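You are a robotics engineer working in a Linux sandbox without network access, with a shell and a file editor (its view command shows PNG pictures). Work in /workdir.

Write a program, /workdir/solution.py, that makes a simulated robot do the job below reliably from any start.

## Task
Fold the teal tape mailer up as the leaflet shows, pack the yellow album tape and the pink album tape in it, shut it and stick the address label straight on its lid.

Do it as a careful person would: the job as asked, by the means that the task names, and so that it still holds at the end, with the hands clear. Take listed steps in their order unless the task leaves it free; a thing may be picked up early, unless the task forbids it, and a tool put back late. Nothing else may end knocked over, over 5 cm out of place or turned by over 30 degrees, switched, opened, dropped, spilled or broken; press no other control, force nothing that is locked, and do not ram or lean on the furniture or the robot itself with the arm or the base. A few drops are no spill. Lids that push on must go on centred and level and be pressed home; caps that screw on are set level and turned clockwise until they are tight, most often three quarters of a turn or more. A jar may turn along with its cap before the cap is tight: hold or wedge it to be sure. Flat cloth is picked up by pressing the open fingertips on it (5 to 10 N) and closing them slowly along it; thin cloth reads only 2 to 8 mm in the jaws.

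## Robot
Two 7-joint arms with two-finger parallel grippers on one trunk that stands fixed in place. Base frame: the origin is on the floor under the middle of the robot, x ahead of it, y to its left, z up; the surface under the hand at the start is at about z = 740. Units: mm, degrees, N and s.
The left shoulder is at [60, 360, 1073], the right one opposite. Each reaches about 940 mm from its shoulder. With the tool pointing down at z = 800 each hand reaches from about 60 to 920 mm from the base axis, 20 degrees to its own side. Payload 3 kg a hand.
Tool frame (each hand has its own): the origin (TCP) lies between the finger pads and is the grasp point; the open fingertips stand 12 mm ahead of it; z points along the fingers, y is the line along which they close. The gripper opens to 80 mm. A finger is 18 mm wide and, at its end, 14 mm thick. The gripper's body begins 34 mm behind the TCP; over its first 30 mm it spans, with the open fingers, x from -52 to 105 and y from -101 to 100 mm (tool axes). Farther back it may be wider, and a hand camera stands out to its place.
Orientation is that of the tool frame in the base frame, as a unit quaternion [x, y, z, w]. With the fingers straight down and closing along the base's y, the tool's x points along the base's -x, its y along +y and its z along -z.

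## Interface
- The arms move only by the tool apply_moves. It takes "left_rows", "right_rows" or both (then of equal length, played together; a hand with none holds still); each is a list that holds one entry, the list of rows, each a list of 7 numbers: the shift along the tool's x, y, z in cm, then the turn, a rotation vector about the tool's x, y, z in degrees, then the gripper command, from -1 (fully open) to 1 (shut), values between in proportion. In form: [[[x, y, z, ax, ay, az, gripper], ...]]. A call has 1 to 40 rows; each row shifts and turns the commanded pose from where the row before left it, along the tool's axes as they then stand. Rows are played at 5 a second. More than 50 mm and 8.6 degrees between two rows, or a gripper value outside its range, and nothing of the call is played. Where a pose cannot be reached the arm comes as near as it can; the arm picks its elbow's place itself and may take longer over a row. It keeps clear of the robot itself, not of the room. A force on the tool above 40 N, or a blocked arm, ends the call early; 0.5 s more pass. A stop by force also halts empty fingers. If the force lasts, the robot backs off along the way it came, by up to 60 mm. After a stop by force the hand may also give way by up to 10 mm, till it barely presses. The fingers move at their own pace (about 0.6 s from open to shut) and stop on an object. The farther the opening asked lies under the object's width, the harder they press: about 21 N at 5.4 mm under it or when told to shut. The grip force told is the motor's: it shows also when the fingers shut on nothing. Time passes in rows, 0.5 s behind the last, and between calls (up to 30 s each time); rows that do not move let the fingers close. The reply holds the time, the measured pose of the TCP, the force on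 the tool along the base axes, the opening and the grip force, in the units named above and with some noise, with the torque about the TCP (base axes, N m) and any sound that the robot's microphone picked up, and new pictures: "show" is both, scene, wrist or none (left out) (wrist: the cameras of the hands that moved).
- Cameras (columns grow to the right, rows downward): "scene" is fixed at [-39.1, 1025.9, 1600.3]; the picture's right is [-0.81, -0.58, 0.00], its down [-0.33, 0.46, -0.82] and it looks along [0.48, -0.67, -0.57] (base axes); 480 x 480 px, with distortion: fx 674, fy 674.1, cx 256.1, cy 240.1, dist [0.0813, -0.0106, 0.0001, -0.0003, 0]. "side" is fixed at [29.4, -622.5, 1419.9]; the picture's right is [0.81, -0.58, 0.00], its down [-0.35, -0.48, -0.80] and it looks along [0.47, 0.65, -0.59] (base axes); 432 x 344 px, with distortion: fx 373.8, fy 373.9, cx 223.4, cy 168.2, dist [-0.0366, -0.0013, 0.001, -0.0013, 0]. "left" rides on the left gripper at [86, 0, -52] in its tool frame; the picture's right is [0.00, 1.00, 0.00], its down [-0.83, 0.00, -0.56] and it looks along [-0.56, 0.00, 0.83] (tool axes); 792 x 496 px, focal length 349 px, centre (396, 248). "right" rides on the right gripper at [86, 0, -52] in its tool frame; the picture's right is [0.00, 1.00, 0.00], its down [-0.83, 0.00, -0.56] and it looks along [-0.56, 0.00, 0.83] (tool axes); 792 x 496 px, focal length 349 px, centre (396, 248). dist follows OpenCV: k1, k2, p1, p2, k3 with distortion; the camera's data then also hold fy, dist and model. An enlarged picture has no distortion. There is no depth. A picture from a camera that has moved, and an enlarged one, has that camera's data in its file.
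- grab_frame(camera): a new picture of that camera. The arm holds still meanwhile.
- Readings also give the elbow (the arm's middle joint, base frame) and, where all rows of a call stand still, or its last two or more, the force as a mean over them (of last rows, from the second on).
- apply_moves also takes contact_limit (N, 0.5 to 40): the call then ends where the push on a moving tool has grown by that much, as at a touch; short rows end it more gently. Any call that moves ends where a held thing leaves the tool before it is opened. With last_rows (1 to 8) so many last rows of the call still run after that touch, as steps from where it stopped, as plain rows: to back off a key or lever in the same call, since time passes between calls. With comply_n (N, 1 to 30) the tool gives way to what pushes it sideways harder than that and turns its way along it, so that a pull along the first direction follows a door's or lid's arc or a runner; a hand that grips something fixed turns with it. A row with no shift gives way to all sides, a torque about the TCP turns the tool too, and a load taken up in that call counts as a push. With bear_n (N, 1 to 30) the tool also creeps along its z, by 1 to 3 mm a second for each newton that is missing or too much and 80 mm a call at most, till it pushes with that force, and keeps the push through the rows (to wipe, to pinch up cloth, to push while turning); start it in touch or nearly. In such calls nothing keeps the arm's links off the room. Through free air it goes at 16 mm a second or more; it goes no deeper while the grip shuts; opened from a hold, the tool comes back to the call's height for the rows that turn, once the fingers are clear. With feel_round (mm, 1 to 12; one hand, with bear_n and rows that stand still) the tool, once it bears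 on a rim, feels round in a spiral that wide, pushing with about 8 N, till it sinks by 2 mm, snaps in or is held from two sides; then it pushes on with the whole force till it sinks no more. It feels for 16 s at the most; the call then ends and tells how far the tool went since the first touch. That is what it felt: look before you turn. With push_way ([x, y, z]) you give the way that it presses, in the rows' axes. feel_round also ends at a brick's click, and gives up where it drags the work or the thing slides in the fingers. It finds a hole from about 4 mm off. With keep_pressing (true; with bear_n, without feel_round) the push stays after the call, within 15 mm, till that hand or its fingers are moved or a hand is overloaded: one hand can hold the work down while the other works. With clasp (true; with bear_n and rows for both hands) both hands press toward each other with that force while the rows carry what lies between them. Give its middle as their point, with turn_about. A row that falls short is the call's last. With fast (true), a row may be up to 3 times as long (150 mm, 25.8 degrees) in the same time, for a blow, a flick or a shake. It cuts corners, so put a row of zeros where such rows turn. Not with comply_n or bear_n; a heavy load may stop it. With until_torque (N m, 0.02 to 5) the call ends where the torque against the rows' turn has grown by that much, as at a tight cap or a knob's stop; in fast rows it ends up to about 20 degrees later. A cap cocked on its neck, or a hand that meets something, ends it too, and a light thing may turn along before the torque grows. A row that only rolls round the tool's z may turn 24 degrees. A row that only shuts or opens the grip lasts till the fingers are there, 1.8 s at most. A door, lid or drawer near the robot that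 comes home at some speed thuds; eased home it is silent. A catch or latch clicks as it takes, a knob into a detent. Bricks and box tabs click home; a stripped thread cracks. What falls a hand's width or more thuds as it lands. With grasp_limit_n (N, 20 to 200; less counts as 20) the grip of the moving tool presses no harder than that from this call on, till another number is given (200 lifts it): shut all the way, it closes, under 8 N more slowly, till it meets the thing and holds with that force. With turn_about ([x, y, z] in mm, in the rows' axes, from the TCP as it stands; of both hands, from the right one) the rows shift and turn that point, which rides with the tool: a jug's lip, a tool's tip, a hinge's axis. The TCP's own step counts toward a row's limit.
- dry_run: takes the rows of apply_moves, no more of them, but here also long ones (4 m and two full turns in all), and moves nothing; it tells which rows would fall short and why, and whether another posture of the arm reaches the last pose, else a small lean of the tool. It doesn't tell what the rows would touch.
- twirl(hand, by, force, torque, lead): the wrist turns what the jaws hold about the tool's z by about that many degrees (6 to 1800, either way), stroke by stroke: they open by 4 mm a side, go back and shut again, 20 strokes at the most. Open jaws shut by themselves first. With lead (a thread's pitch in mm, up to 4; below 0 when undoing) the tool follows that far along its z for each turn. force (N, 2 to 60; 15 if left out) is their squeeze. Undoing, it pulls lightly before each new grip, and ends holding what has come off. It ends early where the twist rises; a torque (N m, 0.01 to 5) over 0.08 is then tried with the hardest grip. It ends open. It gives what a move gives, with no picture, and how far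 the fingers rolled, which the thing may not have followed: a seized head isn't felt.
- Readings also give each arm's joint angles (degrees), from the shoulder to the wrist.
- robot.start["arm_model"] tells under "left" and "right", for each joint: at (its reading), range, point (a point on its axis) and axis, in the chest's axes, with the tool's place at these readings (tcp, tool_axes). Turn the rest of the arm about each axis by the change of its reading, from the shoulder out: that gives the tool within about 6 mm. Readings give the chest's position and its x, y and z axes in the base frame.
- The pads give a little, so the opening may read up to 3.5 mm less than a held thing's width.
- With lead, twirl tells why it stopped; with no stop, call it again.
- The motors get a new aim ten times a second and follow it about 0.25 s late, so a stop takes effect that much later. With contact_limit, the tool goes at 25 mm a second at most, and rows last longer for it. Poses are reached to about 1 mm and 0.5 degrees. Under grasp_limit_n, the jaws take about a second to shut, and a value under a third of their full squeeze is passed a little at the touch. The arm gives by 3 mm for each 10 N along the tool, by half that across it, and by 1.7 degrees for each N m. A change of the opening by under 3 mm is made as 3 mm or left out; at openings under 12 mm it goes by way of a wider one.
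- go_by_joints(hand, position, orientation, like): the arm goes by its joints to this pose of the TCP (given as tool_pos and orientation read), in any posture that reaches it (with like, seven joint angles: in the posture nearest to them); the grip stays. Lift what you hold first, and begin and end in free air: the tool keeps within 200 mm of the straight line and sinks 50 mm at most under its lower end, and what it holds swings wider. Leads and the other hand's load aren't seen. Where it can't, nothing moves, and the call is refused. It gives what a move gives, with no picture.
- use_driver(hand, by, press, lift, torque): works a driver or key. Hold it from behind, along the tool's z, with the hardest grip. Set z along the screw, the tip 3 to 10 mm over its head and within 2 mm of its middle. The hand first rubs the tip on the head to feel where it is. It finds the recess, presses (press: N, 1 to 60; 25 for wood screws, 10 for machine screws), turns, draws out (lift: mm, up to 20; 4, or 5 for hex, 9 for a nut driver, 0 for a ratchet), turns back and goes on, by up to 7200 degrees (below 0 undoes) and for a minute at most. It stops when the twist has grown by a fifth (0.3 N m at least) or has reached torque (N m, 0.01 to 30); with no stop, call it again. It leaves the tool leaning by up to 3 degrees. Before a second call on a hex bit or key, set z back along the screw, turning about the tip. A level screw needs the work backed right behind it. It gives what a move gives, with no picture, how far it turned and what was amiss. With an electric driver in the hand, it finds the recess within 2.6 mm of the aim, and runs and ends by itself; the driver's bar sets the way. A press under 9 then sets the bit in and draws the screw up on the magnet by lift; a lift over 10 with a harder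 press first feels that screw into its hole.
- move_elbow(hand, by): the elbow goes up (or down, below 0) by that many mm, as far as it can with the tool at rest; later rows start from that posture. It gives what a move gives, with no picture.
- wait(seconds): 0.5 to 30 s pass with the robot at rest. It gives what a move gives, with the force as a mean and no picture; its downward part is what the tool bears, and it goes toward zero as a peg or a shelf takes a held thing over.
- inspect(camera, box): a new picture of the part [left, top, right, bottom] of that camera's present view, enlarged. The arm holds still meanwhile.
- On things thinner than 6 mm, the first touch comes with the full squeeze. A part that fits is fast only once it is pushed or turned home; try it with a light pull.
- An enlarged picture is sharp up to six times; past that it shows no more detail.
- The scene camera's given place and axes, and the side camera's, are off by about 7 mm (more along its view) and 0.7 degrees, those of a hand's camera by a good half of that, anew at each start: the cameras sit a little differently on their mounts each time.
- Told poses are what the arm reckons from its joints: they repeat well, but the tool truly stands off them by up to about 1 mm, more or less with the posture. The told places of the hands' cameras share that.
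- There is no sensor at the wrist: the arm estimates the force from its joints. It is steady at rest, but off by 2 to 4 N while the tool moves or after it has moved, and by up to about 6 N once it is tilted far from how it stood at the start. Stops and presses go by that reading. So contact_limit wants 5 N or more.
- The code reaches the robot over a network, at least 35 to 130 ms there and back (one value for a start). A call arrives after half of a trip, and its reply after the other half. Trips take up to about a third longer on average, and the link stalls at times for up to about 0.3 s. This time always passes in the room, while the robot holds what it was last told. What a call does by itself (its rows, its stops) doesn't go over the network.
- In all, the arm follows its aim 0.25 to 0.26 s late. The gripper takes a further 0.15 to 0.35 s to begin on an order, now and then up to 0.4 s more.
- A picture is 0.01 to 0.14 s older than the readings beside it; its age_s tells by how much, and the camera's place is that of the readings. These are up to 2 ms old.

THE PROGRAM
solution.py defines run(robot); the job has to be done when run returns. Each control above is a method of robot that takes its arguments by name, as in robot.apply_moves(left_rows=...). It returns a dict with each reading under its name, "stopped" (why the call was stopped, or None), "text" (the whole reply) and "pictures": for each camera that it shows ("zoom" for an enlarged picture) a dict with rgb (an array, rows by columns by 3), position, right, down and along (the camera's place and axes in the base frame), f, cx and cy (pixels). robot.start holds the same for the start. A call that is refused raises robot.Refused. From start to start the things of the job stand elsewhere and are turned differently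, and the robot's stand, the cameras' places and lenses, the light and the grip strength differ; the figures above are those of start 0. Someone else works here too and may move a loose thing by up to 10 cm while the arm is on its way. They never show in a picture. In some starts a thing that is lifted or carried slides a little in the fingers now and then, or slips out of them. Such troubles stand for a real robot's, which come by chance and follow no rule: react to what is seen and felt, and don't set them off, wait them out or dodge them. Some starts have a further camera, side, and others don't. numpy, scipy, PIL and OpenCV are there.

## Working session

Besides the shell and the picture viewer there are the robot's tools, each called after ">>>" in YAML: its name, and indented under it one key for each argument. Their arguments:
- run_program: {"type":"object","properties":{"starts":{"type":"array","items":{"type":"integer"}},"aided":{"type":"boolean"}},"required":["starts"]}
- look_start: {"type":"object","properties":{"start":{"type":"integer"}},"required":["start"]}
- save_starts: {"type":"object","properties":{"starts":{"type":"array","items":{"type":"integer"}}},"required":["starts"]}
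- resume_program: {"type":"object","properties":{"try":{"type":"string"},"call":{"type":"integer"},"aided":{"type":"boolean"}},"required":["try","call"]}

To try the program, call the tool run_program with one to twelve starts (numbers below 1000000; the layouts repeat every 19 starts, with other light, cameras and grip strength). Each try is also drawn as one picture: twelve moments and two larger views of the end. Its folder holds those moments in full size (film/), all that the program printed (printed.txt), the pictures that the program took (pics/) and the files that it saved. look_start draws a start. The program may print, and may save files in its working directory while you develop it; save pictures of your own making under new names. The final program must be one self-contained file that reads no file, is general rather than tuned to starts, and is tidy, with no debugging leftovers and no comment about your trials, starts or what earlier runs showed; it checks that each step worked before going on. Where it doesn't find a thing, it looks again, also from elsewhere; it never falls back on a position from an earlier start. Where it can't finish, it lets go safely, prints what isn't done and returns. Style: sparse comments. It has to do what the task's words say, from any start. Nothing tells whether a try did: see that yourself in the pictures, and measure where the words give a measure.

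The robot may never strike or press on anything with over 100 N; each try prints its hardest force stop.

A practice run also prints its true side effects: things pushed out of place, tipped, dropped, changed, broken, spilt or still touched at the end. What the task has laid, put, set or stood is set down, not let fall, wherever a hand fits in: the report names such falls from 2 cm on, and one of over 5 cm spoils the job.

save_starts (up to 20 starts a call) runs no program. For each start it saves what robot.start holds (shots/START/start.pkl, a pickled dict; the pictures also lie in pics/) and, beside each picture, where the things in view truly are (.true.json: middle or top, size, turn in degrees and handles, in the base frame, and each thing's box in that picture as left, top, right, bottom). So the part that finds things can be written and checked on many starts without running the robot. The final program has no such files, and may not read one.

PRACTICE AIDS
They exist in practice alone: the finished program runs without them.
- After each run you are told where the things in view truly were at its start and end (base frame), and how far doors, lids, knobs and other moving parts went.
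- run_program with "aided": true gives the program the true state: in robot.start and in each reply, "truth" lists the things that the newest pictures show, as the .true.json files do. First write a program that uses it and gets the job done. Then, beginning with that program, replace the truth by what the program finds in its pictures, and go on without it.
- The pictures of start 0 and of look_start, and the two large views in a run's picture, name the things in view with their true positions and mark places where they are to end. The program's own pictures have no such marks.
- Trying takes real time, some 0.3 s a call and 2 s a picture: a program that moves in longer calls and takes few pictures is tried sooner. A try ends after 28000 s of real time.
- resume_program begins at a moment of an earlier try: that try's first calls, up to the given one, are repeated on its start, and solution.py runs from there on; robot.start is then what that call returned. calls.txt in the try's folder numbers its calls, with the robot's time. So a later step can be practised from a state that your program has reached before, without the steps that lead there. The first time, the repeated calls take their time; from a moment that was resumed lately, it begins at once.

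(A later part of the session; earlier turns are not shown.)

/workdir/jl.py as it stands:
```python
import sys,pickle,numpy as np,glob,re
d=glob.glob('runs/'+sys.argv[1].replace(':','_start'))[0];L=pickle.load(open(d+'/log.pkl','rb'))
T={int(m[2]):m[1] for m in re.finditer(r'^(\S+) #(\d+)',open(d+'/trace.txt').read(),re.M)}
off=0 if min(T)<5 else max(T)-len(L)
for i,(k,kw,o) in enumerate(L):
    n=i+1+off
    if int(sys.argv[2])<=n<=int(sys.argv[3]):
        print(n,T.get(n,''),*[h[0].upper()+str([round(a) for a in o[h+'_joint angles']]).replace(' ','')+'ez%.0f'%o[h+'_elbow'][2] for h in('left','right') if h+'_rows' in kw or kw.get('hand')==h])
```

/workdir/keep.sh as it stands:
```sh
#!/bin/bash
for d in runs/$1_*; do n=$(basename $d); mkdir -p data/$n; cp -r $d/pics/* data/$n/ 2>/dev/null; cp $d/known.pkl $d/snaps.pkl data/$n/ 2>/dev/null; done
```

>>> run_program:
  starts: [7,16,3,14]
  aided: true

```text
start 7: the program ran to its end; ended at 456 s after 180 calls; force stops 0; side effects: none; picture: runs/080_start7/film.png
truly, at the start (base frame, mm): teal tape mailer middle [540.0, -81.0, 741.0], turned -89.0 degrees; yellow album tape middle [592.0, -388.0, 783.0], turned 167.0 degrees; teal tape mailer inside top [544.0, -81.0, 743.0], turned -89.0 degrees; pink album tape middle [576.0, -456.0, 783.0], turned 167.0 degrees; address label middle [498.0, 280.0, 815.0], turned -104.0 degrees; teal tape mailer left inner wall middle [536.0, 105.0, 741.0], turned to 0.0 degrees (shut 90.0, open 0.0); teal tape mailer left wall top middle [537.0, 72.0, 741.0], turned to 0.0 degrees (shut 90.0, open 0.0); label feeder middle [535.0, 271.0, 777.0], turned -104.0 degrees; tape holder middle [584.0, -422.0, 751.0], turned 167.0 degrees; teal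 tape mailer left outer wall middle [537.0, 38.0, 741.0], turned to -0.0 degrees (shut 90.0, open 0.0); teal tape mailer left back ear middle [623.0, 31.0, 741.0], turned to 0.0 degrees (shut 90.0, open 0.0); teal tape mailer left front ear middle [452.0, 27.0, 741.0], turned to -0.0 degrees (shut 90.0, open 0.0); preamp tube middle [570.0, -607.0, 780.0], turned -90.0 degrees; power tube middle [635.0, -607.0, 794.0], turned -90.0 degrees; teal tape mailer right inner wall middle [544.0, -267.0, 741.0], turned to 0.0 degrees (shut 90.0, open 0.0); teal tape mailer left lid wing middle [711.0, 23.0, 741.0], turned to 0.0 degrees (shut 90.0, open 0.0)
truly, at the end (base frame, mm): teal tape mailer middle [475.0, -53.0, 741.0], turned -89.0 degrees; yellow album tape middle [484.0, -49.0, 751.0], turned -89.0 degrees; teal tape mailer inside top [479.0, -53.0, 743.0], turned -89.0 degrees; pink album tape middle [490.0, -49.0, 768.0], turned -92.0 degrees; address label middle [476.0, -57.0, 802.0], turned -88.0 degrees; teal tape mailer left wall top middle [473.0, 33.0, 803.0], turned to 78.6 degrees (shut 90.0, open 0.0); teal tape mailer left front ear middle [441.0, 32.0, 771.0], turned to 89.5 degrees (shut 90.0, open 0.0); teal tape mailer left lid wing middle [474.0, 22.0, 778.0], turned to 96.6 degrees (shut 90.0, open 0.0); teal tape mailer left outer wall middle [473.0, 36.0, 772.0], turned to 89.7 degrees (shut 90.0, open 0.0); teal tape mailer left inner wall middle [473.0, 29.0, 774.0], turned to 100.6 degrees (shut 90.0, open 0.0); teal tape mailer left back ear middle [504.0, 33.0, 770.0], turned to 89.5 degrees (shut 90.0, open 0.0); teal tape mailer lid middle [475.0, -53.0, 800.0], turned to 91.5 degrees (shut 90.0, open 0.0); teal tape mailer right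 wall top middle [476.0, -138.0, 803.0], turned to 86.6 degrees (shut 90.0, open 0.0); teal tape mailer front wall middle [418.0, -54.0, 772.0], turned to 89.3 degrees (shut 90.0, open 0.0); label feeder middle [535.0, 271.0, 777.0], turned -104.0 degrees; teal tape mailer tuck flap middle [421.0, -54.0, 771.0], turned to 88.1 degrees (shut 90.0, open 0.0)
truly, parts that move: teal tape mailer left inner wall turns from 90 (shut) to 0 (open) degrees: 0 at the start, 0 to 119.6 on the way, 100.6 at the end; teal tape mailer left wall top turns from 90 (shut) to 0 (open) degrees: 0 at the start, 0 to 81.1 on the way, 78.6 at the end; teal tape mailer left outer wall turns from 90 (shut) to 0 (open) degrees: -0 at the start, -0.9 to 99.6 on the way, 89.7 at the end; teal tape mailer left back ear turns from 90 (shut) to 0 (open) degrees: 0 at the start, -0.3 to 130.7 on the way, 89.5 at the end; teal tape mailer left front ear turns from 90 (shut) to 0 (open) degrees: -0 at the start, -0 to 141.1 on the way, 89.5 at the end; teal tape mailer right inner wall turns from 90 (shut) to 0 (open) degrees: 0 at the start, 0 to 118.5 on the way, 92.7 at the end; teal tape mailer left lid wing turns from 90 (shut) to 0 (open) degrees: 0 at the start, 0 to 167.7 on the way, 96.6 at the end; teal tape mailer right front ear turns from 90 (shut) to 0 (open) degrees: -0 at the start, -0.8 to 152.3 on the way, 89.5 at the end
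end t456 box(-3,-8,1) y1 t0 lid=92 liw=101 llw=97 lwt=79 rwt=87 tuck=88 ~A(-2,-12,62)y-88t2 ~P(12,-4,28)y-92t180 ~Y(6,-4,11)y-89t180

start 16: the program ran to its end; ended at 291 s after 117 calls; force stops 0; side effects: none; picture: runs/080_start16/film.png
truly, at the start (base frame, mm): teal tape mailer middle [447.0, 59.0, 741.0], turned -82.0 degrees; yellow album tape middle [433.0, -266.0, 783.0], turned 82.0 degrees; teal tape mailer inside top [451.0, 59.0, 743.0], turned -82.0 degrees; pink album tape middle [364.0, -256.0, 783.0], turned 82.0 degrees; address label middle [343.0, 410.0, 815.0], turned -93.0 degrees; teal tape mailer left back ear middle [517.0, 179.0, 741.0], turned to 0.0 degrees (shut 90.0, open 0.0); teal tape mailer left outer wall middle [431.0, 177.0, 741.0], turned to -0.0 degrees (shut 90.0, open 0.0); teal tape mailer left wall top middle [426.0, 210.0, 741.0], turned to 0.0 degrees (shut 90.0, open 0.0); teal tape mailer left inner wall middle [422.0, 243.0, 741.0], turned to 0.0 degrees (shut 90.0, open 0.0); teal tape mailer left lid wing middle [605.0, 181.0, 741.0], turned to 0.0 degrees (shut 90.0, open 0.0); teal tape mailer left front ear middle [347.0, 156.0, 741.0], turned to -0.0 degrees (shut 90.0, open 0.0); teal tape mailer back wall middle [533.0, 70.0, 741.0], turned to -0.0 degrees (shut 90.0, open 0.0); teal tape mailer lid middle [618.0, 82.0, 741.0], turned to -0.0 degrees (shut 90.0, open 0.0); teal tape mailer right inner wall middle [472.0, -126.0, 741.0], turned to 0.0 degrees (shut 90.0, open 0.0); teal tape mailer front wall middle [361.0, 47.0, 741.0], turned to 0.0 degrees (shut 90.0, open 0.0); label feeder middle [380.0, 408.0, 777.0], turned -93.0 degrees
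truly, at the end (base frame, mm): teal tape mailer middle [421.0, 92.0, 741.0], turned -89.0 degrees; yellow album tape middle [433.0, 92.0, 751.0], turned 90.0 degrees; teal tape mailer inside top [425.0, 92.0, 743.0], turned -89.0 degrees; pink album tape middle [433.0, 93.0, 768.0], turned 86.0 degrees; address label middle [343.0, 410.0, 815.0], turned -93.0 degrees; teal tape mailer left wall top middle [420.0, 177.0, 803.0], turned to 89.0 degrees (shut 90.0, open 0.0); teal tape mailer left front ear middle [389.0, 177.0, 771.0], turned to 89.5 degrees (shut 90.0, open 0.0); teal tape mailer left inner wall middle [420.0, 173.0, 773.0], turned to 90.4 degrees (shut 90.0, open 0.0); teal tape mailer left outer wall middle [420.0, 181.0, 772.0], turned to 89.5 degrees (shut 90.0, open 0.0); teal tape mailer left back ear middle [452.0, 177.0, 771.0], turned to 89.5 degrees (shut 90.0, open 0.0); teal tape mailer front wall middle [365.0, 91.0, 772.0], turned to 90.3 degrees (shut 90.0, open 0.0); teal tape mailer left lid wing middle [482.0, 192.0, 858.0], turned to -1.0 degrees (shut 90.0, open 0.0); teal tape mailer lid middle [483.0, 93.0, 857.0], turned to -4.1 degrees (shut 90.0, open 0.0); teal tape mailer back wall middle [478.0, 93.0, 772.0], turned to 89.4 degrees (shut 90.0, open 0.0); teal tape mailer tuck flap middle [489.0, 93.0, 939.0], turned to 1.1 degrees (shut 90.0, open 0.0); teal tape mailer right wall top middle [422.0, 7.0, 803.0], turned to 81.0 degrees (shut 90.0, open 0.0)
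truly, parts that move: teal tape mailer left back ear turns from 90 (shut) to 0 (open) degrees: 0 at the start, 0 to 131.4 on the way, 89.5 at the end; teal tape mailer left outer wall turns from 90 (shut) to 0 (open) degrees: -0 at the start, -0.1 to 90.4 on the way, 89.5 at the end; teal tape mailer left wall top turns from 90 (shut) to 0 (open) degrees: 0 at the start, 0 to 99.2 on the way, 89 at the end; teal tape mailer left inner wall turns from 90 (shut) to 0 (open) degrees: 0 at the start, 0 to 109 on the way, 90.4 at the end; teal tape mailer left lid wing turns from 90 (shut) to 0 (open) degrees: 0 at the start, -7.7 to 1.3 on the way, -1 at the end; teal tape mailer left front ear turns from 90 (shut) to 0 (open) degrees: -0 at the start, -0.1 to 150.8 on the way, 89.5 at the end; teal tape mailer back wall turns from 90 (shut) to 0 (open) degrees: -0 at the start, -0 to 136.7 on the way, 89.4 at the end; teal tape mailer lid turns from 90 (shut) to 0 (open) degrees: -0 at the start, -4.1 to 9 on the way, -4.1 at the end
FAILED a hand did not get to its place
fail t291 L(-49,87,90.8) F(0,-2,-1) w29.6 R(-26,-275,325.0) F(2,1,1) w79.4 box(0,-1,1) y1 t0 lid=-4 rwt=81 ~P(12,0,28)y86t0 ~Y(12,-1,11)y90t0

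start 3: the program ran to its end; ended at 290 s after 118 calls; force stops 2, the hardest at 55 N; side effects: tape mailer front is still touched; picture: runs/080_start3/film.png
truly, at the start (base frame, mm): teal tape mailer middle [420.0, -22.0, 741.0], turned -91.0 degrees; yellow album tape middle [397.0, -316.0, 783.0], turned -99.0 degrees; teal tape mailer inside top [424.0, -22.0, 743.0], turned -91.0 degrees; pink album tape middle [466.0, -327.0, 783.0], turned -99.0 degrees; address label middle [374.0, 387.0, 815.0], turned -125.0 degrees; pickup leaflet middle [676.0, -370.0, 873.0], turned 90.0 degrees; mailer leaflet middle [650.0, 381.0, 873.0], turned -89.0 degrees; power tube middle [485.0, -507.0, 794.0], turned -90.0 degrees; teal tape mailer left lid wing middle [595.0, 74.0, 741.0], turned to 0.0 degrees (shut 90.0, open 0.0); teal tape mailer left back ear middle [508.0, 86.0, 741.0], turned to 0.0 degrees (shut 90.0, open 0.0); tape holder middle [431.0, -321.0, 751.0], turned -99.0 degrees; teal tape mailer left inner wall middle [423.0, 164.0, 741.0], turned to 0.0 degrees (shut 90.0, open 0.0); teal tape mailer left wall top middle [423.0, 130.0, 741.0], turned to 0.0 degrees (shut 90.0, open 0.0); preamp tube middle [420.0, -507.0, 780.0], turned -90.0 degrees; teal tape mailer left outer wall middle [422.0, 97.0, 741.0], turned to -0.0 degrees (shut 90.0, open 0.0); rectifier tube middle [485.0, -565.0, 788.0], turned -90.0 degrees
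truly, at the end (base frame, mm): teal tape mailer middle [431.0, 35.0, 741.0], turned -87.0 degrees; yellow album tape middle [445.0, 42.0, 751.0], turned -88.0 degrees; teal tape mailer inside top [435.0, 36.0, 743.0], turned -87.0 degrees; pink album tape middle [435.0, 42.0, 768.0], turned -89.0 degrees; address label middle [374.0, 387.0, 815.0], turned -125.0 degrees; teal tape mailer left front ear middle [396.0, 119.0, 770.0], turned to 89.5 degrees (shut 90.0, open 0.0); teal tape mailer left wall top middle [427.0, 121.0, 803.0], turned to 84.7 degrees (shut 90.0, open 0.0); teal tape mailer left outer wall middle [426.0, 124.0, 772.0], turned to 89.6 degrees (shut 90.0, open 0.0); teal tape mailer left inner wall middle [427.0, 117.0, 773.0], turned to 94.6 degrees (shut 90.0, open 0.0); teal tape mailer left back ear middle [458.0, 122.0, 771.0], turned to 89.5 degrees (shut 90.0, open 0.0); teal tape mailer front wall middle [375.0, 33.0, 772.0], turned to 91.1 degrees (shut 90.0, open 0.0); teal tape mailer left lid wing middle [484.0, 138.0, 858.0], turned to -1.1 degrees (shut 90.0, open 0.0); teal tape mailer lid middle [488.0, 38.0, 857.0], turned to -0.2 degrees (shut 90.0, open 0.0); teal tape mailer back wall middle [487.0, 38.0, 772.0], turned to 89.5 degrees (shut 90.0, open 0.0); teal tape mailer right front ear middle [404.0, -51.0, 770.0], turned to 89.5 degrees (shut 90.0, open 0.0); teal tape mailer right wall top middle [435.0, -50.0, 803.0], turned to 81.6 degrees (shut 90.0, open 0.0)
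truly, parts that move: teal tape mailer left lid wing turns from 90 (shut) to 0 (open) degrees: 0 at the start, -6 to 0.2 on the way, -1.1 at the end; teal tape mailer left back ear turns from 90 (shut) to 0 (open) degrees: 0 at the start, 0 to 130.7 on the way, 89.5 at the end; teal tape mailer left inner wall turns from 90 (shut) to 0 (open) degrees: 0 at the start, 0 to 119.3 on the way, 94.6 at the end; teal tape mailer left wall top turns from 90 (shut) to 0 (open) degrees: 0 at the start, 0 to 99 on the way, 84.7 at the end; teal tape mailer left outer wall turns from 90 (shut) to 0 (open) degrees: -0 at the start, -0 to 90.4 on the way, 89.6 at the end; teal tape mailer right inner wall turns from 90 (shut) to 0 (open) degrees: 0 at the start, 0 to 120.7 on the way, 97.6 at the end; teal tape mailer right wall top turns from 90 (shut) to 0 (open) degrees: 0 at the start, 0 to 81.7 on the way, 81.6 at the end; teal tape mailer right outer wall turns from 90 (shut) to 0 (open) degrees: -0 at the start, -1.6 to 100.7 on the way, 89.6 at the end
FAILED stopped in row 5 (left hand): the force on the tool passed its limit at 52 N (the readings are from after the stop); the commanded pose is now the measured one
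fail t290 L(-41,82,65.1) F(1,-0,1) w30.0 R(-25,-276,324.8) F(-1,1,2) w80.0 box(10,-10,1) y3 t0 liw=95 lwt=85 rwt=82 ~P(14,-3,28)y-89t180 ~Y(24,-3,11)y-88t180

start 14: the program ran to its end; ended at 312 s after 125 calls; force stops 3, the hardest at 48 N; side effects: none; picture: runs/080_start14/film.png
truly, at the start (base frame, mm): teal tape mailer middle [408.0, -47.0, 741.0], turned -116.0 degrees; yellow album tape middle [348.0, -454.0, 783.0], turned -178.0 degrees; teal tape mailer inside top [411.0, -49.0, 743.0], turned -116.0 degrees; pink album tape middle [351.0, -524.0, 783.0], turned -178.0 degrees; address label middle [405.0, 247.0, 815.0], turned -102.0 degrees; pickup leaflet middle [676.0, -470.0, 873.0], turned 90.0 degrees; teal tape mailer left back ear middle [533.0, 13.0, 741.0], turned to 0.0 degrees (shut 90.0, open 0.0); teal tape mailer left lid wing middle [607.0, -35.0, 741.0], turned to 0.0 degrees (shut 90.0, open 0.0); teal tape mailer back wall middle [486.0, -86.0, 741.0], turned to -0.0 degrees (shut 90.0, open 0.0); power tube middle [485.0, -607.0, 794.0], turned -90.0 degrees; teal tape mailer lid middle [563.0, -124.0, 741.0], turned to -0.0 degrees (shut 90.0, open 0.0); teal tape mailer left outer wall middle [460.0, 59.0, 741.0], turned to -0.0 degrees (shut 90.0, open 0.0); teal tape mailer left wall top middle [475.0, 90.0, 741.0], turned to 0.0 degrees (shut 90.0, open 0.0); teal tape mailer left inner wall middle [490.0, 120.0, 741.0], turned to 0.0 degrees (shut 90.0, open 0.0); teal tape mailer tuck flap middle [636.0, -160.0, 741.0], turned to -0.0 degrees (shut 90.0, open 0.0); preamp tube middle [420.0, -607.0, 780.0], turned -90.0 degrees
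truly, at the end (base frame, mm): 
truly, parts that move: teal tape mailer left back ear turns from 90 (shut) to 0 (open) degrees: 0 at the start, 0 to 1.5 on the way, 1.1 at the end; teal tape mailer left lid wing turns from 90 (shut) to 0 (open) degrees: 0 at the start, 0 to 0.3 on the way, 0.3 at the end; teal tape mailer back wall turns from 90 (shut) to 0 (open) degrees: -0 at the start, -0 to 85.2 on the way, 32.4 at the end; teal tape mailer lid turns from 90 (shut) to 0 (open) degrees: -0 at the start, -0.2 to 10.2 on the way, 0.4 at the end; teal tape mailer left outer wall turns from 90 (shut) to 0 (open) degrees: -0 at the start, -0 to 90.5 on the way, 89.6 at the end; teal tape mailer left wall top turns from 90 (shut) to 0 (open) degrees: 0 at the start, 0 to 100 on the way, 80.9 at the end; teal tape mailer left inner wall turns from 90 (shut) to 0 (open) degrees: 0 at the start, 0 to 120.5 on the way, 98.3 at the end; teal tape mailer tuck flap turns from 90 (shut) to 0 (open) degrees: -0 at the start, -0 to 1.4 on the way, 1.4 at the end
FAILED the side wall is not in the left hand
fail t312 L(-35,85,39.5) F(-1,-1,1) w0.0 R(-26,-282,325.0) F(-0,-2,1) w80.0 box(97,-25,1) y0 t0 bw=32 liw=98 lwt=81 riw=99 rwt=81 ~P(9,0,51)y-90t134 ~Y(69,-1,37)y-90t122
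```

```bash
cd /workdir && ./keep.sh 080; for s in 16 3; do echo == $s; sed -n '/ck packed/,$p' runs/080_start$s/trace.txt | cut -c1-230; python3 jl.py 080:$s 108 120 | grep '\['; done; echo == 14;  sed -n '/^sq/,$p' runs/080_start14/trace.txt | cut -c1-200; echo == 7; sed -n '/ck packed/,$p' runs/080_start7/trace.txt | cut -c1-200
```

```text
== 16
[ck packed #116]
  ! 117 left hand short row 7 (row 7: joint 7 at its end (1 is at the shoulder); short by 6.0 mm and 1.0 degrees)
fail #117 t291 L(-49,87,90.8) F(0,-2,-1) w29.6 R(-26,-275,325.0) F(2,1,1) w79.4 box(0,-1,1) y1 t0 lid=-4 rwt=81 ~P(12,0,28)y86t0 ~Y(12,-1,11)y90t0
108  R[-100,52,105,164,-64,57,-20]ez1286
109  R[-96,21,101,167,-51,27,-28]ez1373
110  R[-62,6,72,168,-32,12,-41]ez1384
111 in R[-113,32,122,167,-44,40,-33]ez1363
112 out R[-45,-32,110,140,-39,17,19]ez1325
113  R[-66,-48,123,132,-36,3,19]ez1252
114  R[-74,-9,129,139,-12,27,-24]ez1377
115  R[-98,30,128,134,-12,82,41]ez1372
116  R[-70,65,114,131,-38,98,68]ez1235
117 fail L[-108,-2,129,160,-98,6,118]ez1387
== 3
[ck packed #116]
  ! 117 stopped in row 11 (left hand): the force on the tool passed its limit at 55 N (the reading
  ! 118 stopped in row 5 (left hand): the force on the tool passed its limit at 52 N (the readings
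fail #118 t290 L(-41,82,65.1) F(1,-0,1) w30.0 R(-25,-276,324.8) F(-1,1,2) w80.0 box(10,-10,1) y3 t0 liw=95 lwt=85 rwt=82 ~P(14,-3,28)y-89t180 ~Y(24,-3,11)y-88t180
108  R[-97,82,96,154,-81,85,-24]ez1128
109  R[-90,82,86,147,-88,81,-24]ez1114
110  R[-89,82,81,147,-93,78,-24]ez1104
111 in R[-97,81,96,154,-80,84,-24]ez1131
112 out R[-19,55,86,144,-107,86,40]ez1249
113  R[-15,60,71,136,-120,79,39]ez1206
114  R[-37,67,94,140,-87,78,15]ez1204
115  R[-77,68,116,134,-39,101,65]ez1224
116  R[-77,68,116,134,-39,101,65]ez1224
117  L[-56,58,79,157,-111,60,109]ez1229
118 fail L[-56,58,78,157,-112,59,110]ez1228 R[-77,68,116,134,-39,101,64]ez1224
== 14
square #56 t152 L(-53,69,25.9) F(-2,3,3) w2.9 box(3,-4,7) y0 t3 bw=33 fw=92 low=2 rfe=88 row=53
r90 #57 t155 R(-0,-122,109.6) F(-1,-1,3) w36.1 box(3,-4,7) y0 t3 fw=92 low=2 rfe=89 riw=2 row=88 rwt=3
hooked #58 t162 R(-0,-77,25.2) F(1,-5,2) w34.0 box(4,-3,5) y1 t2 bw=33 fw=91 lfe=2 riw=89 row=90 rwt=64
[ck hookedright #58]
sq #59 t165 R(-0,-85,24.2) F(1,-6,1) w9.9 box(5,-1,4) y1 t2 bw=33 lfe=3 riw=121 rwt=58
sq0 #60 t166 R(-1,-85,24.3) F(-4,-5,1) w9.1 box(3,0,4) y2 t1 bw=33 lfe=-2 riw=120 rwt=59
press #61 t172 R(-1,-91,19.2) F(-7,2,19) w13.2 box(2,-4,2) y0 t0 bw=32 riw=100 rwt=81 heard: click, click
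[ck first #62]
take #63 t180 R(-59,-56,41.1) F(1,-3,0) w3.0 L(-57,69,23.6) F(-3,1,-1) w2.9 box(-1,-4,5) y-1 t1 riw=98 rwt=81
handed #64 t184 R(-59,-55,40.2) F(-0,-2,2) w2.9 box(-1,-4,5) y0 t1 bw=32 riw=98 rwt=81
slid #65 t185 R(-59,-56,41.1) F(1,-2,1) w2.9 box(-1,-4,6) y0 t1 riw=98 rwt=81
fe #66 t188 L(-30,63,39.0) F(-0,-1,0) w0.0 box(-2,-3,7) y0 t2 bw=32 lfe=149 riw=98 rwt=81
fef #68 t194 L(0,109,89.3) F(-2,2,0) w0.0 box(-1,-3,6) y0 t2 lfe=84 riw=98 rwt=81
tilt #69 t196 L(-56,172,98.1) F(2,-1,2) w0.0 R(-10,-56,106.3) F(-1,-1,-1) w2.9 box(17,-4,43) y0 t35 bw=32 lfe=84 riw=98 rwt=81
l100 #70 t200 L(38,94,121.7) F(-1,6,1) w0.0 box(17,-5,43) y0 t36 fw=87 lfe=90 liw=7 low=90 lwt=12 riw=98 rwt=81
flat #73 t207 L(-19,194,159.7) F(2,0,-2) w0.0 R(-59,-55,39.6) F(-1,-1,2) w2.9 box(-1,-3,3) y0 t1 bw=33 fw=88 lfe=84 low=47 riw=98 rwt=81
[ck raised2 #74]
r90 #75 t211 L(1,121,108.7) F(-0,2,0) w35.9 box(0,-4,3) y0 t1 fw=89 lfe=89 liw=3 low=87 lwt=3 riw=98 rwt=81
hooked #76 t217 L(-0,75,26.1) F(1,-1,4) w35.8 box(0,-3,3) y0 t1 bw=33 liw=52 low=90 lwt=100 riw=98 rwt=81
[ck hookedleft #76]
sq #77 t220 L(0,82,26.0) F(1,-3,5) w9.6 box(0,-4,3) y0 t1 bw=33 liw=118 lwt=62 riw=98 rwt=81
sq0 #78 t221 L(0,83,26.0) F(2,-1,6) w9.1 box(0,-3,3) y0 t1 bw=33 liw=112 lwt=68 riw=98 rwt=81
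press #79 t226 L(-0,88,19.9) F(-3,-8,17) w15.5 box(-1,0,3) y1 t1 bw=33 liw=109 lwt=70 riw=98 rwt=81
sq #81 t232 L(-0,82,24.1) F(0,-2,1) w9.5 box(-1,-3,4) y0 t1 bw=33 liw=120 lwt=59 riw=98 rwt=81
sq0 #82 t233 L(0,83,24.0) F(-1,-2,1) w9.1 box(-1,-3,3) y0 t1 bw=33 liw=115 lwt=65 riw=98 rwt=81
press #83 t238 L(-1,89,19.0) F(-4,-8,15) w15.3 box(-1,0,3) y1 t1 bw=33 liw=100 lwt=81 riw=98 rwt=81 heard: click, click
slid #88 t246 R(-58,-55,41.5) F(0,-3,-2) w2.9 box(-1,-3,5) y0 t1 bw=33 liw=98 lwt=81 riw=98 rwt=81
tray #91 t252 box(-29,-25,32) y1 t32 liw=98 lwt=81 riw=98 rwt=81
[ck tray #91]
tape #99 t263 R(-73,-411,64.5) F(-1,-1,3) w16.6 box(-29,-25,32) y1 t32 lwt=81
  ! 104 stopped in row 7 (right hand): the force on the tool passed its limit at 48 N (the reading
  ! 105 stopped in row 5 (right hand): the force on the tool passed its limit at 46 N (the reading
in #105 t274 R(5,-0,69.2) F(-1,-3,4) w16.6 box(51,-24,1) y0 t0 bw=32 liw=98 lwt=81 riw=98 rwt=81 ~Y(16,1,51)y-90t124
out #106 t280 R(-45,-41,169.0) F(-1,0,1) w26.6 box(57,-24,1) y0 t0 bw=32 liw=98 lwt=81 riw=98 rwt=81 ~Y(26,0,38)y-90t119
tape #114 t290 R(-70,-476,63.1) F(-2,-1,1) w16.6 box(57,-24,1) y0 t0 lwt=81 ~Y(26,0,38)y-90t119
in #119 t299 R(-4,1,66.0) F(-2,-4,0) w16.6 box(97,-25,1) y0 t0 bw=32 liw=98 lwt=81 riw=99 rwt=81 ~P(9,0,51)y-90t134 ~Y(69,-1,37)y-90t122
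out #120 t303 R(-45,-39,168.8) F(-1,-1,2) w26.6 box(97,-25,1) y0 t0 bw=32 liw=98 lwt=81 riw=99 rwt=81 ~P(9,0,51)y-90t134 ~Y(69,-1,37)y-90t122
[ck packed #124]
steady #125 t312 L(-35,85,39.5) F(-1,-1,1) w0.0 box(97,-25,1) y0 t0 bw=32 liw=98 lwt=81 riw=99 rwt=81 ~P(9,0,51)y-90t134 ~Y(69,-1,37)y-90t122
fail #125 t312 L(-35,85,39.5) F(-1,-1,1) w0.0 R(-26,-282,325.0) F(-0,-2,1) w80.0 box(97,-25,1) y0 t0 bw=32 liw=98 lwt=81 riw=99 rwt=81 ~P(9,0,51)y-90t134 ~Y(69,-1,37)y-90t122
== 7
[ck packed #116]
steady #117 t283 L(-34,85,39.4) F(-1,2,1) w9.5 box(1,0,2) y0 t0 lid=-6 liw=99 llw=5 lwt=81 riw=92 ~P(15,-1,29)y-92t180 ~Y(8,-1,12)y-90t180
wpinch #118 t289 R(56,-114,125.3) F(-1,-1,-1) w2.9 box(1,0,2) y0 t0 liw=100 llw=5 lwt=81 rwt=87 ~P(15,0,29)y-92t180 ~Y(8,-1,12)y-90t180
w90 #119 t294 R(20,-77,125.9) F(-2,-1,-0) w2.9 box(1,0,2) y0 t0 liw=100 lwt=81 riw=92 rlw=89 rwt=87 ~P(15,-1,29)y-92t180 ~Y(8,-1,12)y-90t180
wpre #120 t299 R(68,-130,133.6) F(-2,-1,1) w27.8 box(1,0,2) y0 t0 liw=100 llw=5 lwt=80 rlw=47 rwt=87 ~P(15,0,29)y-92t180 ~Y(9,0,12)y-90t180
wing #121 t301 R(55,-58,125.5) F(-2,-2,-1) w49.9 box(2,1,2) y1 t0 lid=-8 liw=100 lwt=80 rlw=122 rwt=87 ~P(16,1,29)y-92t180 ~Y(9,0,12)y-89t180
wsq #122 t305 R(54,-58,125.9) F(-1,-2,-1) w5.5 box(1,0,2) y0 t0 liw=100 lwt=80 rlw=172 rwt=87 ~P(15,0,29)y-92t180 ~Y(8,0,12)y-90t180
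woff #124 t312 R(-1,-150,219.2) F(-1,-2,-1) w20.3 box(1,0,2) y0 t0 lid=-6 liw=100 llw=5 lwt=80 rlw=97 ~P(15,0,29)y-92t180 ~Y(9,0,12)y-90t180
steady #126 t320 R(-35,-85,39.2) F(-1,-2,-1) w9.5 box(0,1,2) y0 t0 lid=-6 llw=5 lwt=79 riw=93 rlw=97 rwt=87 ~P(15,1,29)y-92t180 ~Y(8,0,12)y-90t180
wpinch #127 t326 L(56,114,125.6) F(-1,0,1) w2.9 box(0,1,2) y0 t0 lwt=79 riw=93 rlw=97 rwt=87 ~P(14,0,29)y-92t180 ~Y(8,0,12)y-90t180
w90 #128 t330 L(20,78,126.3) F(-1,2,1) w2.9 box(0,1,2) y0 t0 liw=100 llw=90 lwt=79 riw=93 rlw=97 rwt=87 ~P(14,1,29)y-92t180 ~Y(8,0,12)y-90t180
wpre #129 t335 L(67,130,133.8) F(1,1,1) w27.8 box(0,1,2) y0 t0 llw=47 lwt=79 riw=93 rlw=97 rwt=87 ~P(14,0,29)y-92t180 ~Y(8,0,12)y-90t180
wing #130 t338 L(55,59,125.3) F(-1,1,3) w49.9 box(1,0,2) y0 t0 lid=-8 llw=122 lwt=79 riw=93 rwt=87 ~P(15,-1,29)y-93t180 ~Y(9,-1,12)y-90t180
wsq #131 t341 L(54,59,126.3) F(0,1,3) w7.9 box(0,0,2) y0 t0 lid=-2 llw=168 lwt=79 riw=93 rlw=97 rwt=87 ~P(14,0,29)y-92t180 ~Y(8,0,12)y-90t180
woff #133 t348 L(-1,151,219.9) F(-1,2,1) w19.6 box(0,1,2) y0 t0 lid=-6 llw=97 riw=93 rlw=97 rwt=87 ~P(14,0,29)y-92t180 ~Y(8,0,12)y-90t180
[ck wings #133]
tuck #134 t353 L(56,31,189.7) F(-1,2,1) w2.9 box(0,0,2) y0 t0 llw=97 riw=93 rlw=97 rwt=87 ~P(14,-1,29)y-92t180 ~Y(8,0,12)y-90t180
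bent #135 t359 L(50,29,185.9) F(-2,1,1) w80.0 box(0,0,2) y0 t0 lid=-4 llw=97 riw=93 rlw=97 rwt=88 tuck=26 ~P(14,-1,29)y-92t180 ~Y(8,0,12)y-90t180
palm #136 t363 L(19,30,130.8) F(-2,2,4) w80.0 box(0,0,2) y0 t0 llw=97 lwt=79 riw=93 rlw=97 rwt=88 tuck=87 ~P(14,-1,29)y-92t180 ~Y(8,0,12)y-90t180
creased #138 t367 L(17,31,244.9) F(-1,1,-0) w80.0 box(0,0,2) y0 t0 lid=-4 llw=97 riw=93 rlw=97 rwt=88 tuck=47 ~P(14,-1,29)y-92t180 ~Y(8,0,12)y-90t180
[ck tuck #140]
lean #141 t374 R(-1,-89,61.8) F(-3,-7,21) w80.0 box(0,1,1) y0 t0 lid=-4 llw=97 riw=93 rlw=97 rwt=87 tuck=47 ~P(14,-1,28)y-92t180 ~Y(8,0,11)y-90t180
c48 #142 t380 L(-27,28,114.8) F(-3,1,5) w80.0 box(0,1,1) y0 t0 lid=48 llw=97 lwt=79 riw=93 rlw=97 rwt=87 tuck=101 ~P(14,0,28)y-92t180 ~Y(8,0,11)y-90t180
c68 #143 t381 L(-36,28,84.2) F(-5,3,4) w80.0 box(0,1,1) y0 t0 lid=67 llw=97 lwt=79 riw=93 rlw=97 rwt=87 tuck=108 ~P(14,0,28)y-92t180 ~Y(8,0,11)y-90t180
shut #144 t384 L(-53,28,62.7) F(-6,2,15) w79.6 box(0,1,1) y0 t0 lid=92 lwt=79 riw=93 rlw=97 rwt=87 tuck=88 ~P(14,0,28)y-92t180 ~Y(8,0,11)y-90t180
closed #149 t397 box(0,1,1) y0 t0 lid=92 liw=100 llw=97 lwt=79 rwt=87 tuck=88 ~P(14,0,28)y-92t180 ~Y(8,0,11)y-90t180
[ck closed #149]
skewl0 #154 t401 L(10,328,155.3) F(-1,1,2) w80.0 box(0,1,1) y0 t0 lid=92 liw=100 llw=97 lwt=79 rwt=87 ~P(14,0,28)y-92t180 ~Y(8,0,11)y-90t180
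lab #156 t403 L(19,325,72.3) F(-2,2,1) w80.0 box(0,1,1) y0 t0 lid=92 liw=100 llw=97 lwt=79 tuck=88 ~P(14,0,28)y-92t180 ~Y(8,0,11)y-90t180
labup #158 t406 L(3,329,88.8) F(0,1,1) w12.3 box(0,1,1) y0 t0 lid=92 liw=100 llw=97 lwt=79 tuck=88 ~P(14,0,28)y-92t180 ~Y(8,0,11)y-90t180
labpinch #159 t408 L(-1,330,87.0) F(-0,1,0) w0.3 box(0,1,1) y0 t0 lid=92 liw=100 llw=97 lwt=79 tuck=88 ~P(14,0,28)y-92t180 ~Y(8,0,11)y-90t180
peeled #160 t410 L(14,327,169.8) F(-2,0,-1) w0.3 box(0,1,1) y0 t0 lid=92 liw=100 llw=97 lwt=79 rwt=87 ~P(14,0,28)y-92t180 ~Y(8,0,11)y-90t180
[ck label #161]
laid #167 t421 L(-27,-18,72.3) F(1,2,2) w0.4 box(-4,-7,1) y1 t0 lid=92 llw=97 lwt=79 riw=93 rlw=97 rwt=87 tuck=88 ~A(1,-11,74)y-88t2 ~P(11,-3,28)y-92t180 ~Y(5,-3,11)y-89t180
[ck laid #168]
labhold #169 t428 R(29,-19,69.4) F(-1,-4,16) w0.0 box(-5,-7,1) y1 t0 lid=91 llw=97 riw=93 rlw=97 rwt=87 tuck=88 ~A(1,-11,74)y-88t2 ~P(11,-3,28)y-92t180 ~Y(5,-3,11)y-89t180
away #170 t431 L(-59,-18,88.8) F(-1,2,-2) w20.4 box(-5,-7,1) y1 t0 lid=92 llw=97 riw=93 rlw=97 rwt=87 tuck=88 ~A(-3,-11,64)y-88t2 ~P(11,-3,28)y-92t180 ~Y(5,-3,11)y-89t180
stuck #175 t452 L(-31,-19,72.5) F(-1,1,-0) w0.0 box(-3,-8,1) y1 t0 lid=92 llw=97 lwt=79 riw=93 rlw=97 rwt=87 tuck=88 ~A(-2,-12,62)y-88t2 ~P(12,-4,28)y-92t180 ~Y(6,-4,11)y-89t180
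end #180 t456 box(-3,-8,1) y1 t0 lid=92 liw=101 llw=97 lwt=79 rwt=87 tuck=88 ~A(-2,-12,62)y-88t2 ~P(12,-4,28)y-92t180 ~Y(6,-4,11)y-89t180
```

```bash
cd /workdir && sed -n '/^slid #.*/,$p' runs/080_start3/trace.txt | tail -16 | head -12 | cut -c1-200; echo; head -42 runs/080_start14/trace.txt | cut -c1-200; grep -c . runs/080_start14/calls.txt; sed -n '160,168p' runs/080_start7/calls.txt | cut -c1-150; python3 jl.py 080:7 158 170
```

```text
sq #74 t217 L(-0,83,25.8) F(1,-6,6) w9.8 box(-1,-1,2) y0 t0 liw=119 lwt=60 riw=98 rwt=82
sq0 #75 t218 L(-0,84,25.5) F(-0,-3,3) w9.0 box(-1,-1,2) y1 t0 liw=113 lwt=67 riw=98 rwt=82
press #76 t224 L(-0,90,18.8) F(-2,-8,17) w14.8 box(-1,2,2) y1 t0 liw=98 lwt=82 riw=98 rwt=82 heard: click, click
slid #81 t232 R(-57,-55,40.4) F(0,-0,1) w2.7 box(0,-2,2) y0 t1 bw=89 liw=96 riw=98 rwt=82
tray #84 t238 box(2,-4,1) y2 t0 liw=96 lwt=83 rwt=82
[ck tray #84]
tape #92 t248 R(-24,-362,63.3) F(-0,1,2) w16.4 box(2,-4,1) y2 t0 rwt=82
in #97 t256 R(9,1,59.9) F(-6,-2,15) w16.0 box(3,-4,1) y2 t0 liw=96 lwt=83 riw=98 rwt=82 ~Y(27,2,36)y-90t128
out #98 t260 R(-45,-41,170.0) F(-1,1,0) w26.1 box(6,-3,1) y1 t0 lwt=83 riw=98 rwt=82 ~Y(22,1,11)y-89t180
tape #106 t269 R(45,-372,64.0) F(0,0,2) w16.4 box(6,-3,1) y1 t0 ~Y(22,1,11)y-89t180
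in #111 t277 R(-5,-0,66.9) F(-2,-1,2) w16.4 box(6,-3,1) y1 t0 liw=96 lwt=83 riw=98 rwt=82 ~P(9,0,52)y-90t132 ~Y(22,1,11)y-89t180
out #112 t281 R(-45,-40,169.8) F(-0,2,1) w26.5 box(6,-3,1) y1 t0 lwt=83 riw=98 rwt=82 ~P(12,0,28)y-90t180 ~Y(22,1,11)y-89t180

survey #5 t10 
hold #15 t25 L(100,22,7.4) F(-2,2,19) w80.0 box(0,0,2) y0 t0
push #16 t28 R(-129,-25,0.2) F(-10,-2,2) w0.0 box(0,-1,2) y0 t0
shove #17 t31 R(-106,-26,82.1) F(-6,-5,1) w0.0 box(7,-1,27) y0 t26 bw=26 fw=7
hop #19 t36 R(-109,-60,12.9) F(-0,0,1) w44.2 box(2,-1,7) y0 t5 bw=5
scoop #20 t40 R(-52,-60,114.9) F(-1,-2,-3) w44.4 box(13,-1,39) y0 t37 bw=34 fw=5 lid=3
pinch #21 t42 L(101,22,8.0) F(0,2,20) w80.0 R(-57,-60,89.7) F(7,-1,1) w2.9 box(9,-1,36) y0 t32 bw=28 fw=20 lid=4
  ! 23 stopped in row 4 (right hand): the force on the tool changed by as much as was asked; the 
stood #23 t45 L(100,21,7.9) F(-2,0,2) w79.9 R(-56,-60,50.5) F(1,-3,2) w2.8 box(0,-1,11) y0 t9 bw=9 fw=80
slid #25 t50 R(-56,-60,51.4) F(-1,-4,3) w2.9 box(-1,-1,11) y1 t10 bw=11 fw=80
[ck slid #25]
lid #26 t54 L(211,34,5.1) F(-4,1,12) w50.0 box(-1,-1,11) y0 t10 bw=10 fw=80
T100 #27 t58 R(57,-60,153.9) F(-3,-5,1) w2.8 box(62,-1,69) y0 t95 bw=85 fw=-26 lid=10
off #28 t62 R(57,-59,152.9) F(0,-2,1) w2.8 box(96,0,75) y0 t60 bw=52 fw=8
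T138 #29 t65 R(157,-59,131.3) F(-7,-9,29) w7.8 box(149,0,56) y0 t74 bw=73 fw=58
turned #31 t75 R(-56,-61,51.8) F(-1,-2,-0) w2.9 box(-1,-1,12) y0 t11 bw=32 fw=79
[ck turned #31]
be #32 t79 L(62,106,38.2) F(-0,2,-0) w80.0 box(-1,-1,12) y0 t11 bw=32 fw=79
be1 #33 t81 L(-4,92,40.2) F(1,4,3) w60.0 box(-4,0,12) y3 t9 bw=32 fw=80 lfe=-10
be140 #34 t85 L(36,71,44.0) F(0,-1,-1) w0.0 box(-1,-1,12) y0 t11 bw=32 fw=79
bef #36 t90 L(1,111,89.2) F(-1,2,0) w0.0 box(-1,-1,12) y0 t11 fw=79
take #37 t96 L(-57,70,25.0) F(1,1,6) w2.9 R(-56,-61,50.4) F(0,-2,-5) w2.9 box(0,-5,15) y1 t6 fw=88 low=2 lwt=2
handed #38 t100 L(-59,70,22.9) F(0,2,-1) w2.9 box(0,-6,13) y-1 t5 fw=79 low=2 lwt=2
[ck handed #38]
slid #39 t101 L(-59,70,23.9) F(-1,0,-1) w2.9 box(-0,-7,13) y-1 t5 fw=79 low=2 lwt=2
be #40 t105 R(64,-111,38.7) F(8,-16,3) w80.0 box(-1,-1,7) y0 t3 bw=31 fw=79 low=2 rbe=-3
  ! 41 stopped in row 5 (right hand): the force on the tool passed its limit at 43 N (the reading
be1 #42 t110 R(-5,-90,40.2) F(-0,-1,-0) w60.0 box(-1,-4,7) y0 t3 bw=33 fw=78 low=2
be140 #43 t114 R(34,-70,45.9) F(0,-2,-2) w0.0 box(-0,-5,7) y0 t3 bw=33 fw=78 low=2
bef #45 t119 R(-1,-110,90.5) F(-3,-2,-1) w0.0 box(-0,-5,7) y0 t3 fw=78 low=2
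fe #46 t123 R(-27,-66,40.0) F(-1,-2,1) w0.0 box(-0,-4,6) y0 t3 bw=33 fw=78 low=2 rfe=145
fef #48 t128 R(0,-111,90.4) F(-0,-1,0) w0.0 box(-0,-4,6) y0 t3 fw=78 low=2 rfe=82
tilt #49 t130 R(-47,-173,107.5) F(0,-0,1) w0.0 L(-18,69,102.1) F(-2,2,1) w2.9 box(18,-6,47) y1 t45 bw=44 fw=64 rfe=82
l100 #50 t134 R(49,-83,122.7) F(-2,-6,2) w0.0 box(19,-4,46) y2 t46 fw=62 lbe=2 lfe=2 low=2 rfe=128 riw=3 row=104 rwt=6
flat #53 t141 R(-19,-195,160.3) F(-2,-4,-0) w0.0 L(-60,69,22.1) F(1,2,1) w2.9 box(-0,-4,5) y0 t2 bw=33 fw=80 low=2 rfe=82 row=55
[ck raised #53]
u97 #54 t146 R(42,-31,203.4) F(-0,-0,-1) w0.0 L(-60,69,24.3) F(-0,1,1) w2.9 box(-0,-4,6) y0 t3 bw=33 fw=80 low=2 rfe=82
lean7 #55 t149 L(-53,68,25.3) F(-2,3,3) w2.9 box(3,-4,6) y0 t3 bw=33 fw=92 low=2 rfe=88 row=53
square #56 t152 L(-53,69,25.9) F(-2,3,3) w2.9 box(3,-4,7) y0 t3 bw=33 fw=92 low=2 rfe=88 row=53
r90 #57 t155 R(-0,-122,109.6) F(-1,-1,3) w36.1 box(3,-4,7) y0 t3 fw=92 low=2 rfe=89 riw=2 row=88 rwt=3
hooked #58 t162 R(-0,-77,25.2) F(1,-5,2) w34.0 box(4,-3,5) y1 t2 bw=33 fw=91 lfe=2 riw=89 row=90 rwt=64
[ck hookedright #58]
125
160 410.3 s apply_moves
161 410.4 s grab_frame
162 413.7 s go_by_joints
163 414.5 s apply_moves
164 415.3 s go_by_joints
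165 417.0 s apply_moves
166 417.1 s grab_frame
167 420.8 s apply_moves
168 420.9 s grab_frame
158 labup L[-84,29,121,131,-11,81,47]ez1369 R[-113,45,126,139,-25,92,32]ez1331
159 labpinch L[-61,62,111,128,-37,95,72]ez1246
160 peeled R[-90,75,118,135,-43,110,55]ez1191
161  L[-98,82,88,159,-114,62,-35]ez1115
162  L[-92,82,73,154,-129,57,-30]ez1093
163  L[-95,80,75,158,-126,57,-30]ez1107
164  L[-96,80,75,158,-127,57,-30]ez1107
165  L[-97,79,90,158,-110,61,-35]ez1133
166  L[-7,20,61,129,-90,48,29]ez1355
167 laid R[-90,75,118,135,-43,110,55]ez1191
168  R[-90,75,118,135,-43,110,55]ez1192
169 labhold L[1,32,53,128,-102,53,38]ez1316
170 away L[6,38,49,128,-108,57,45]ez1287
```

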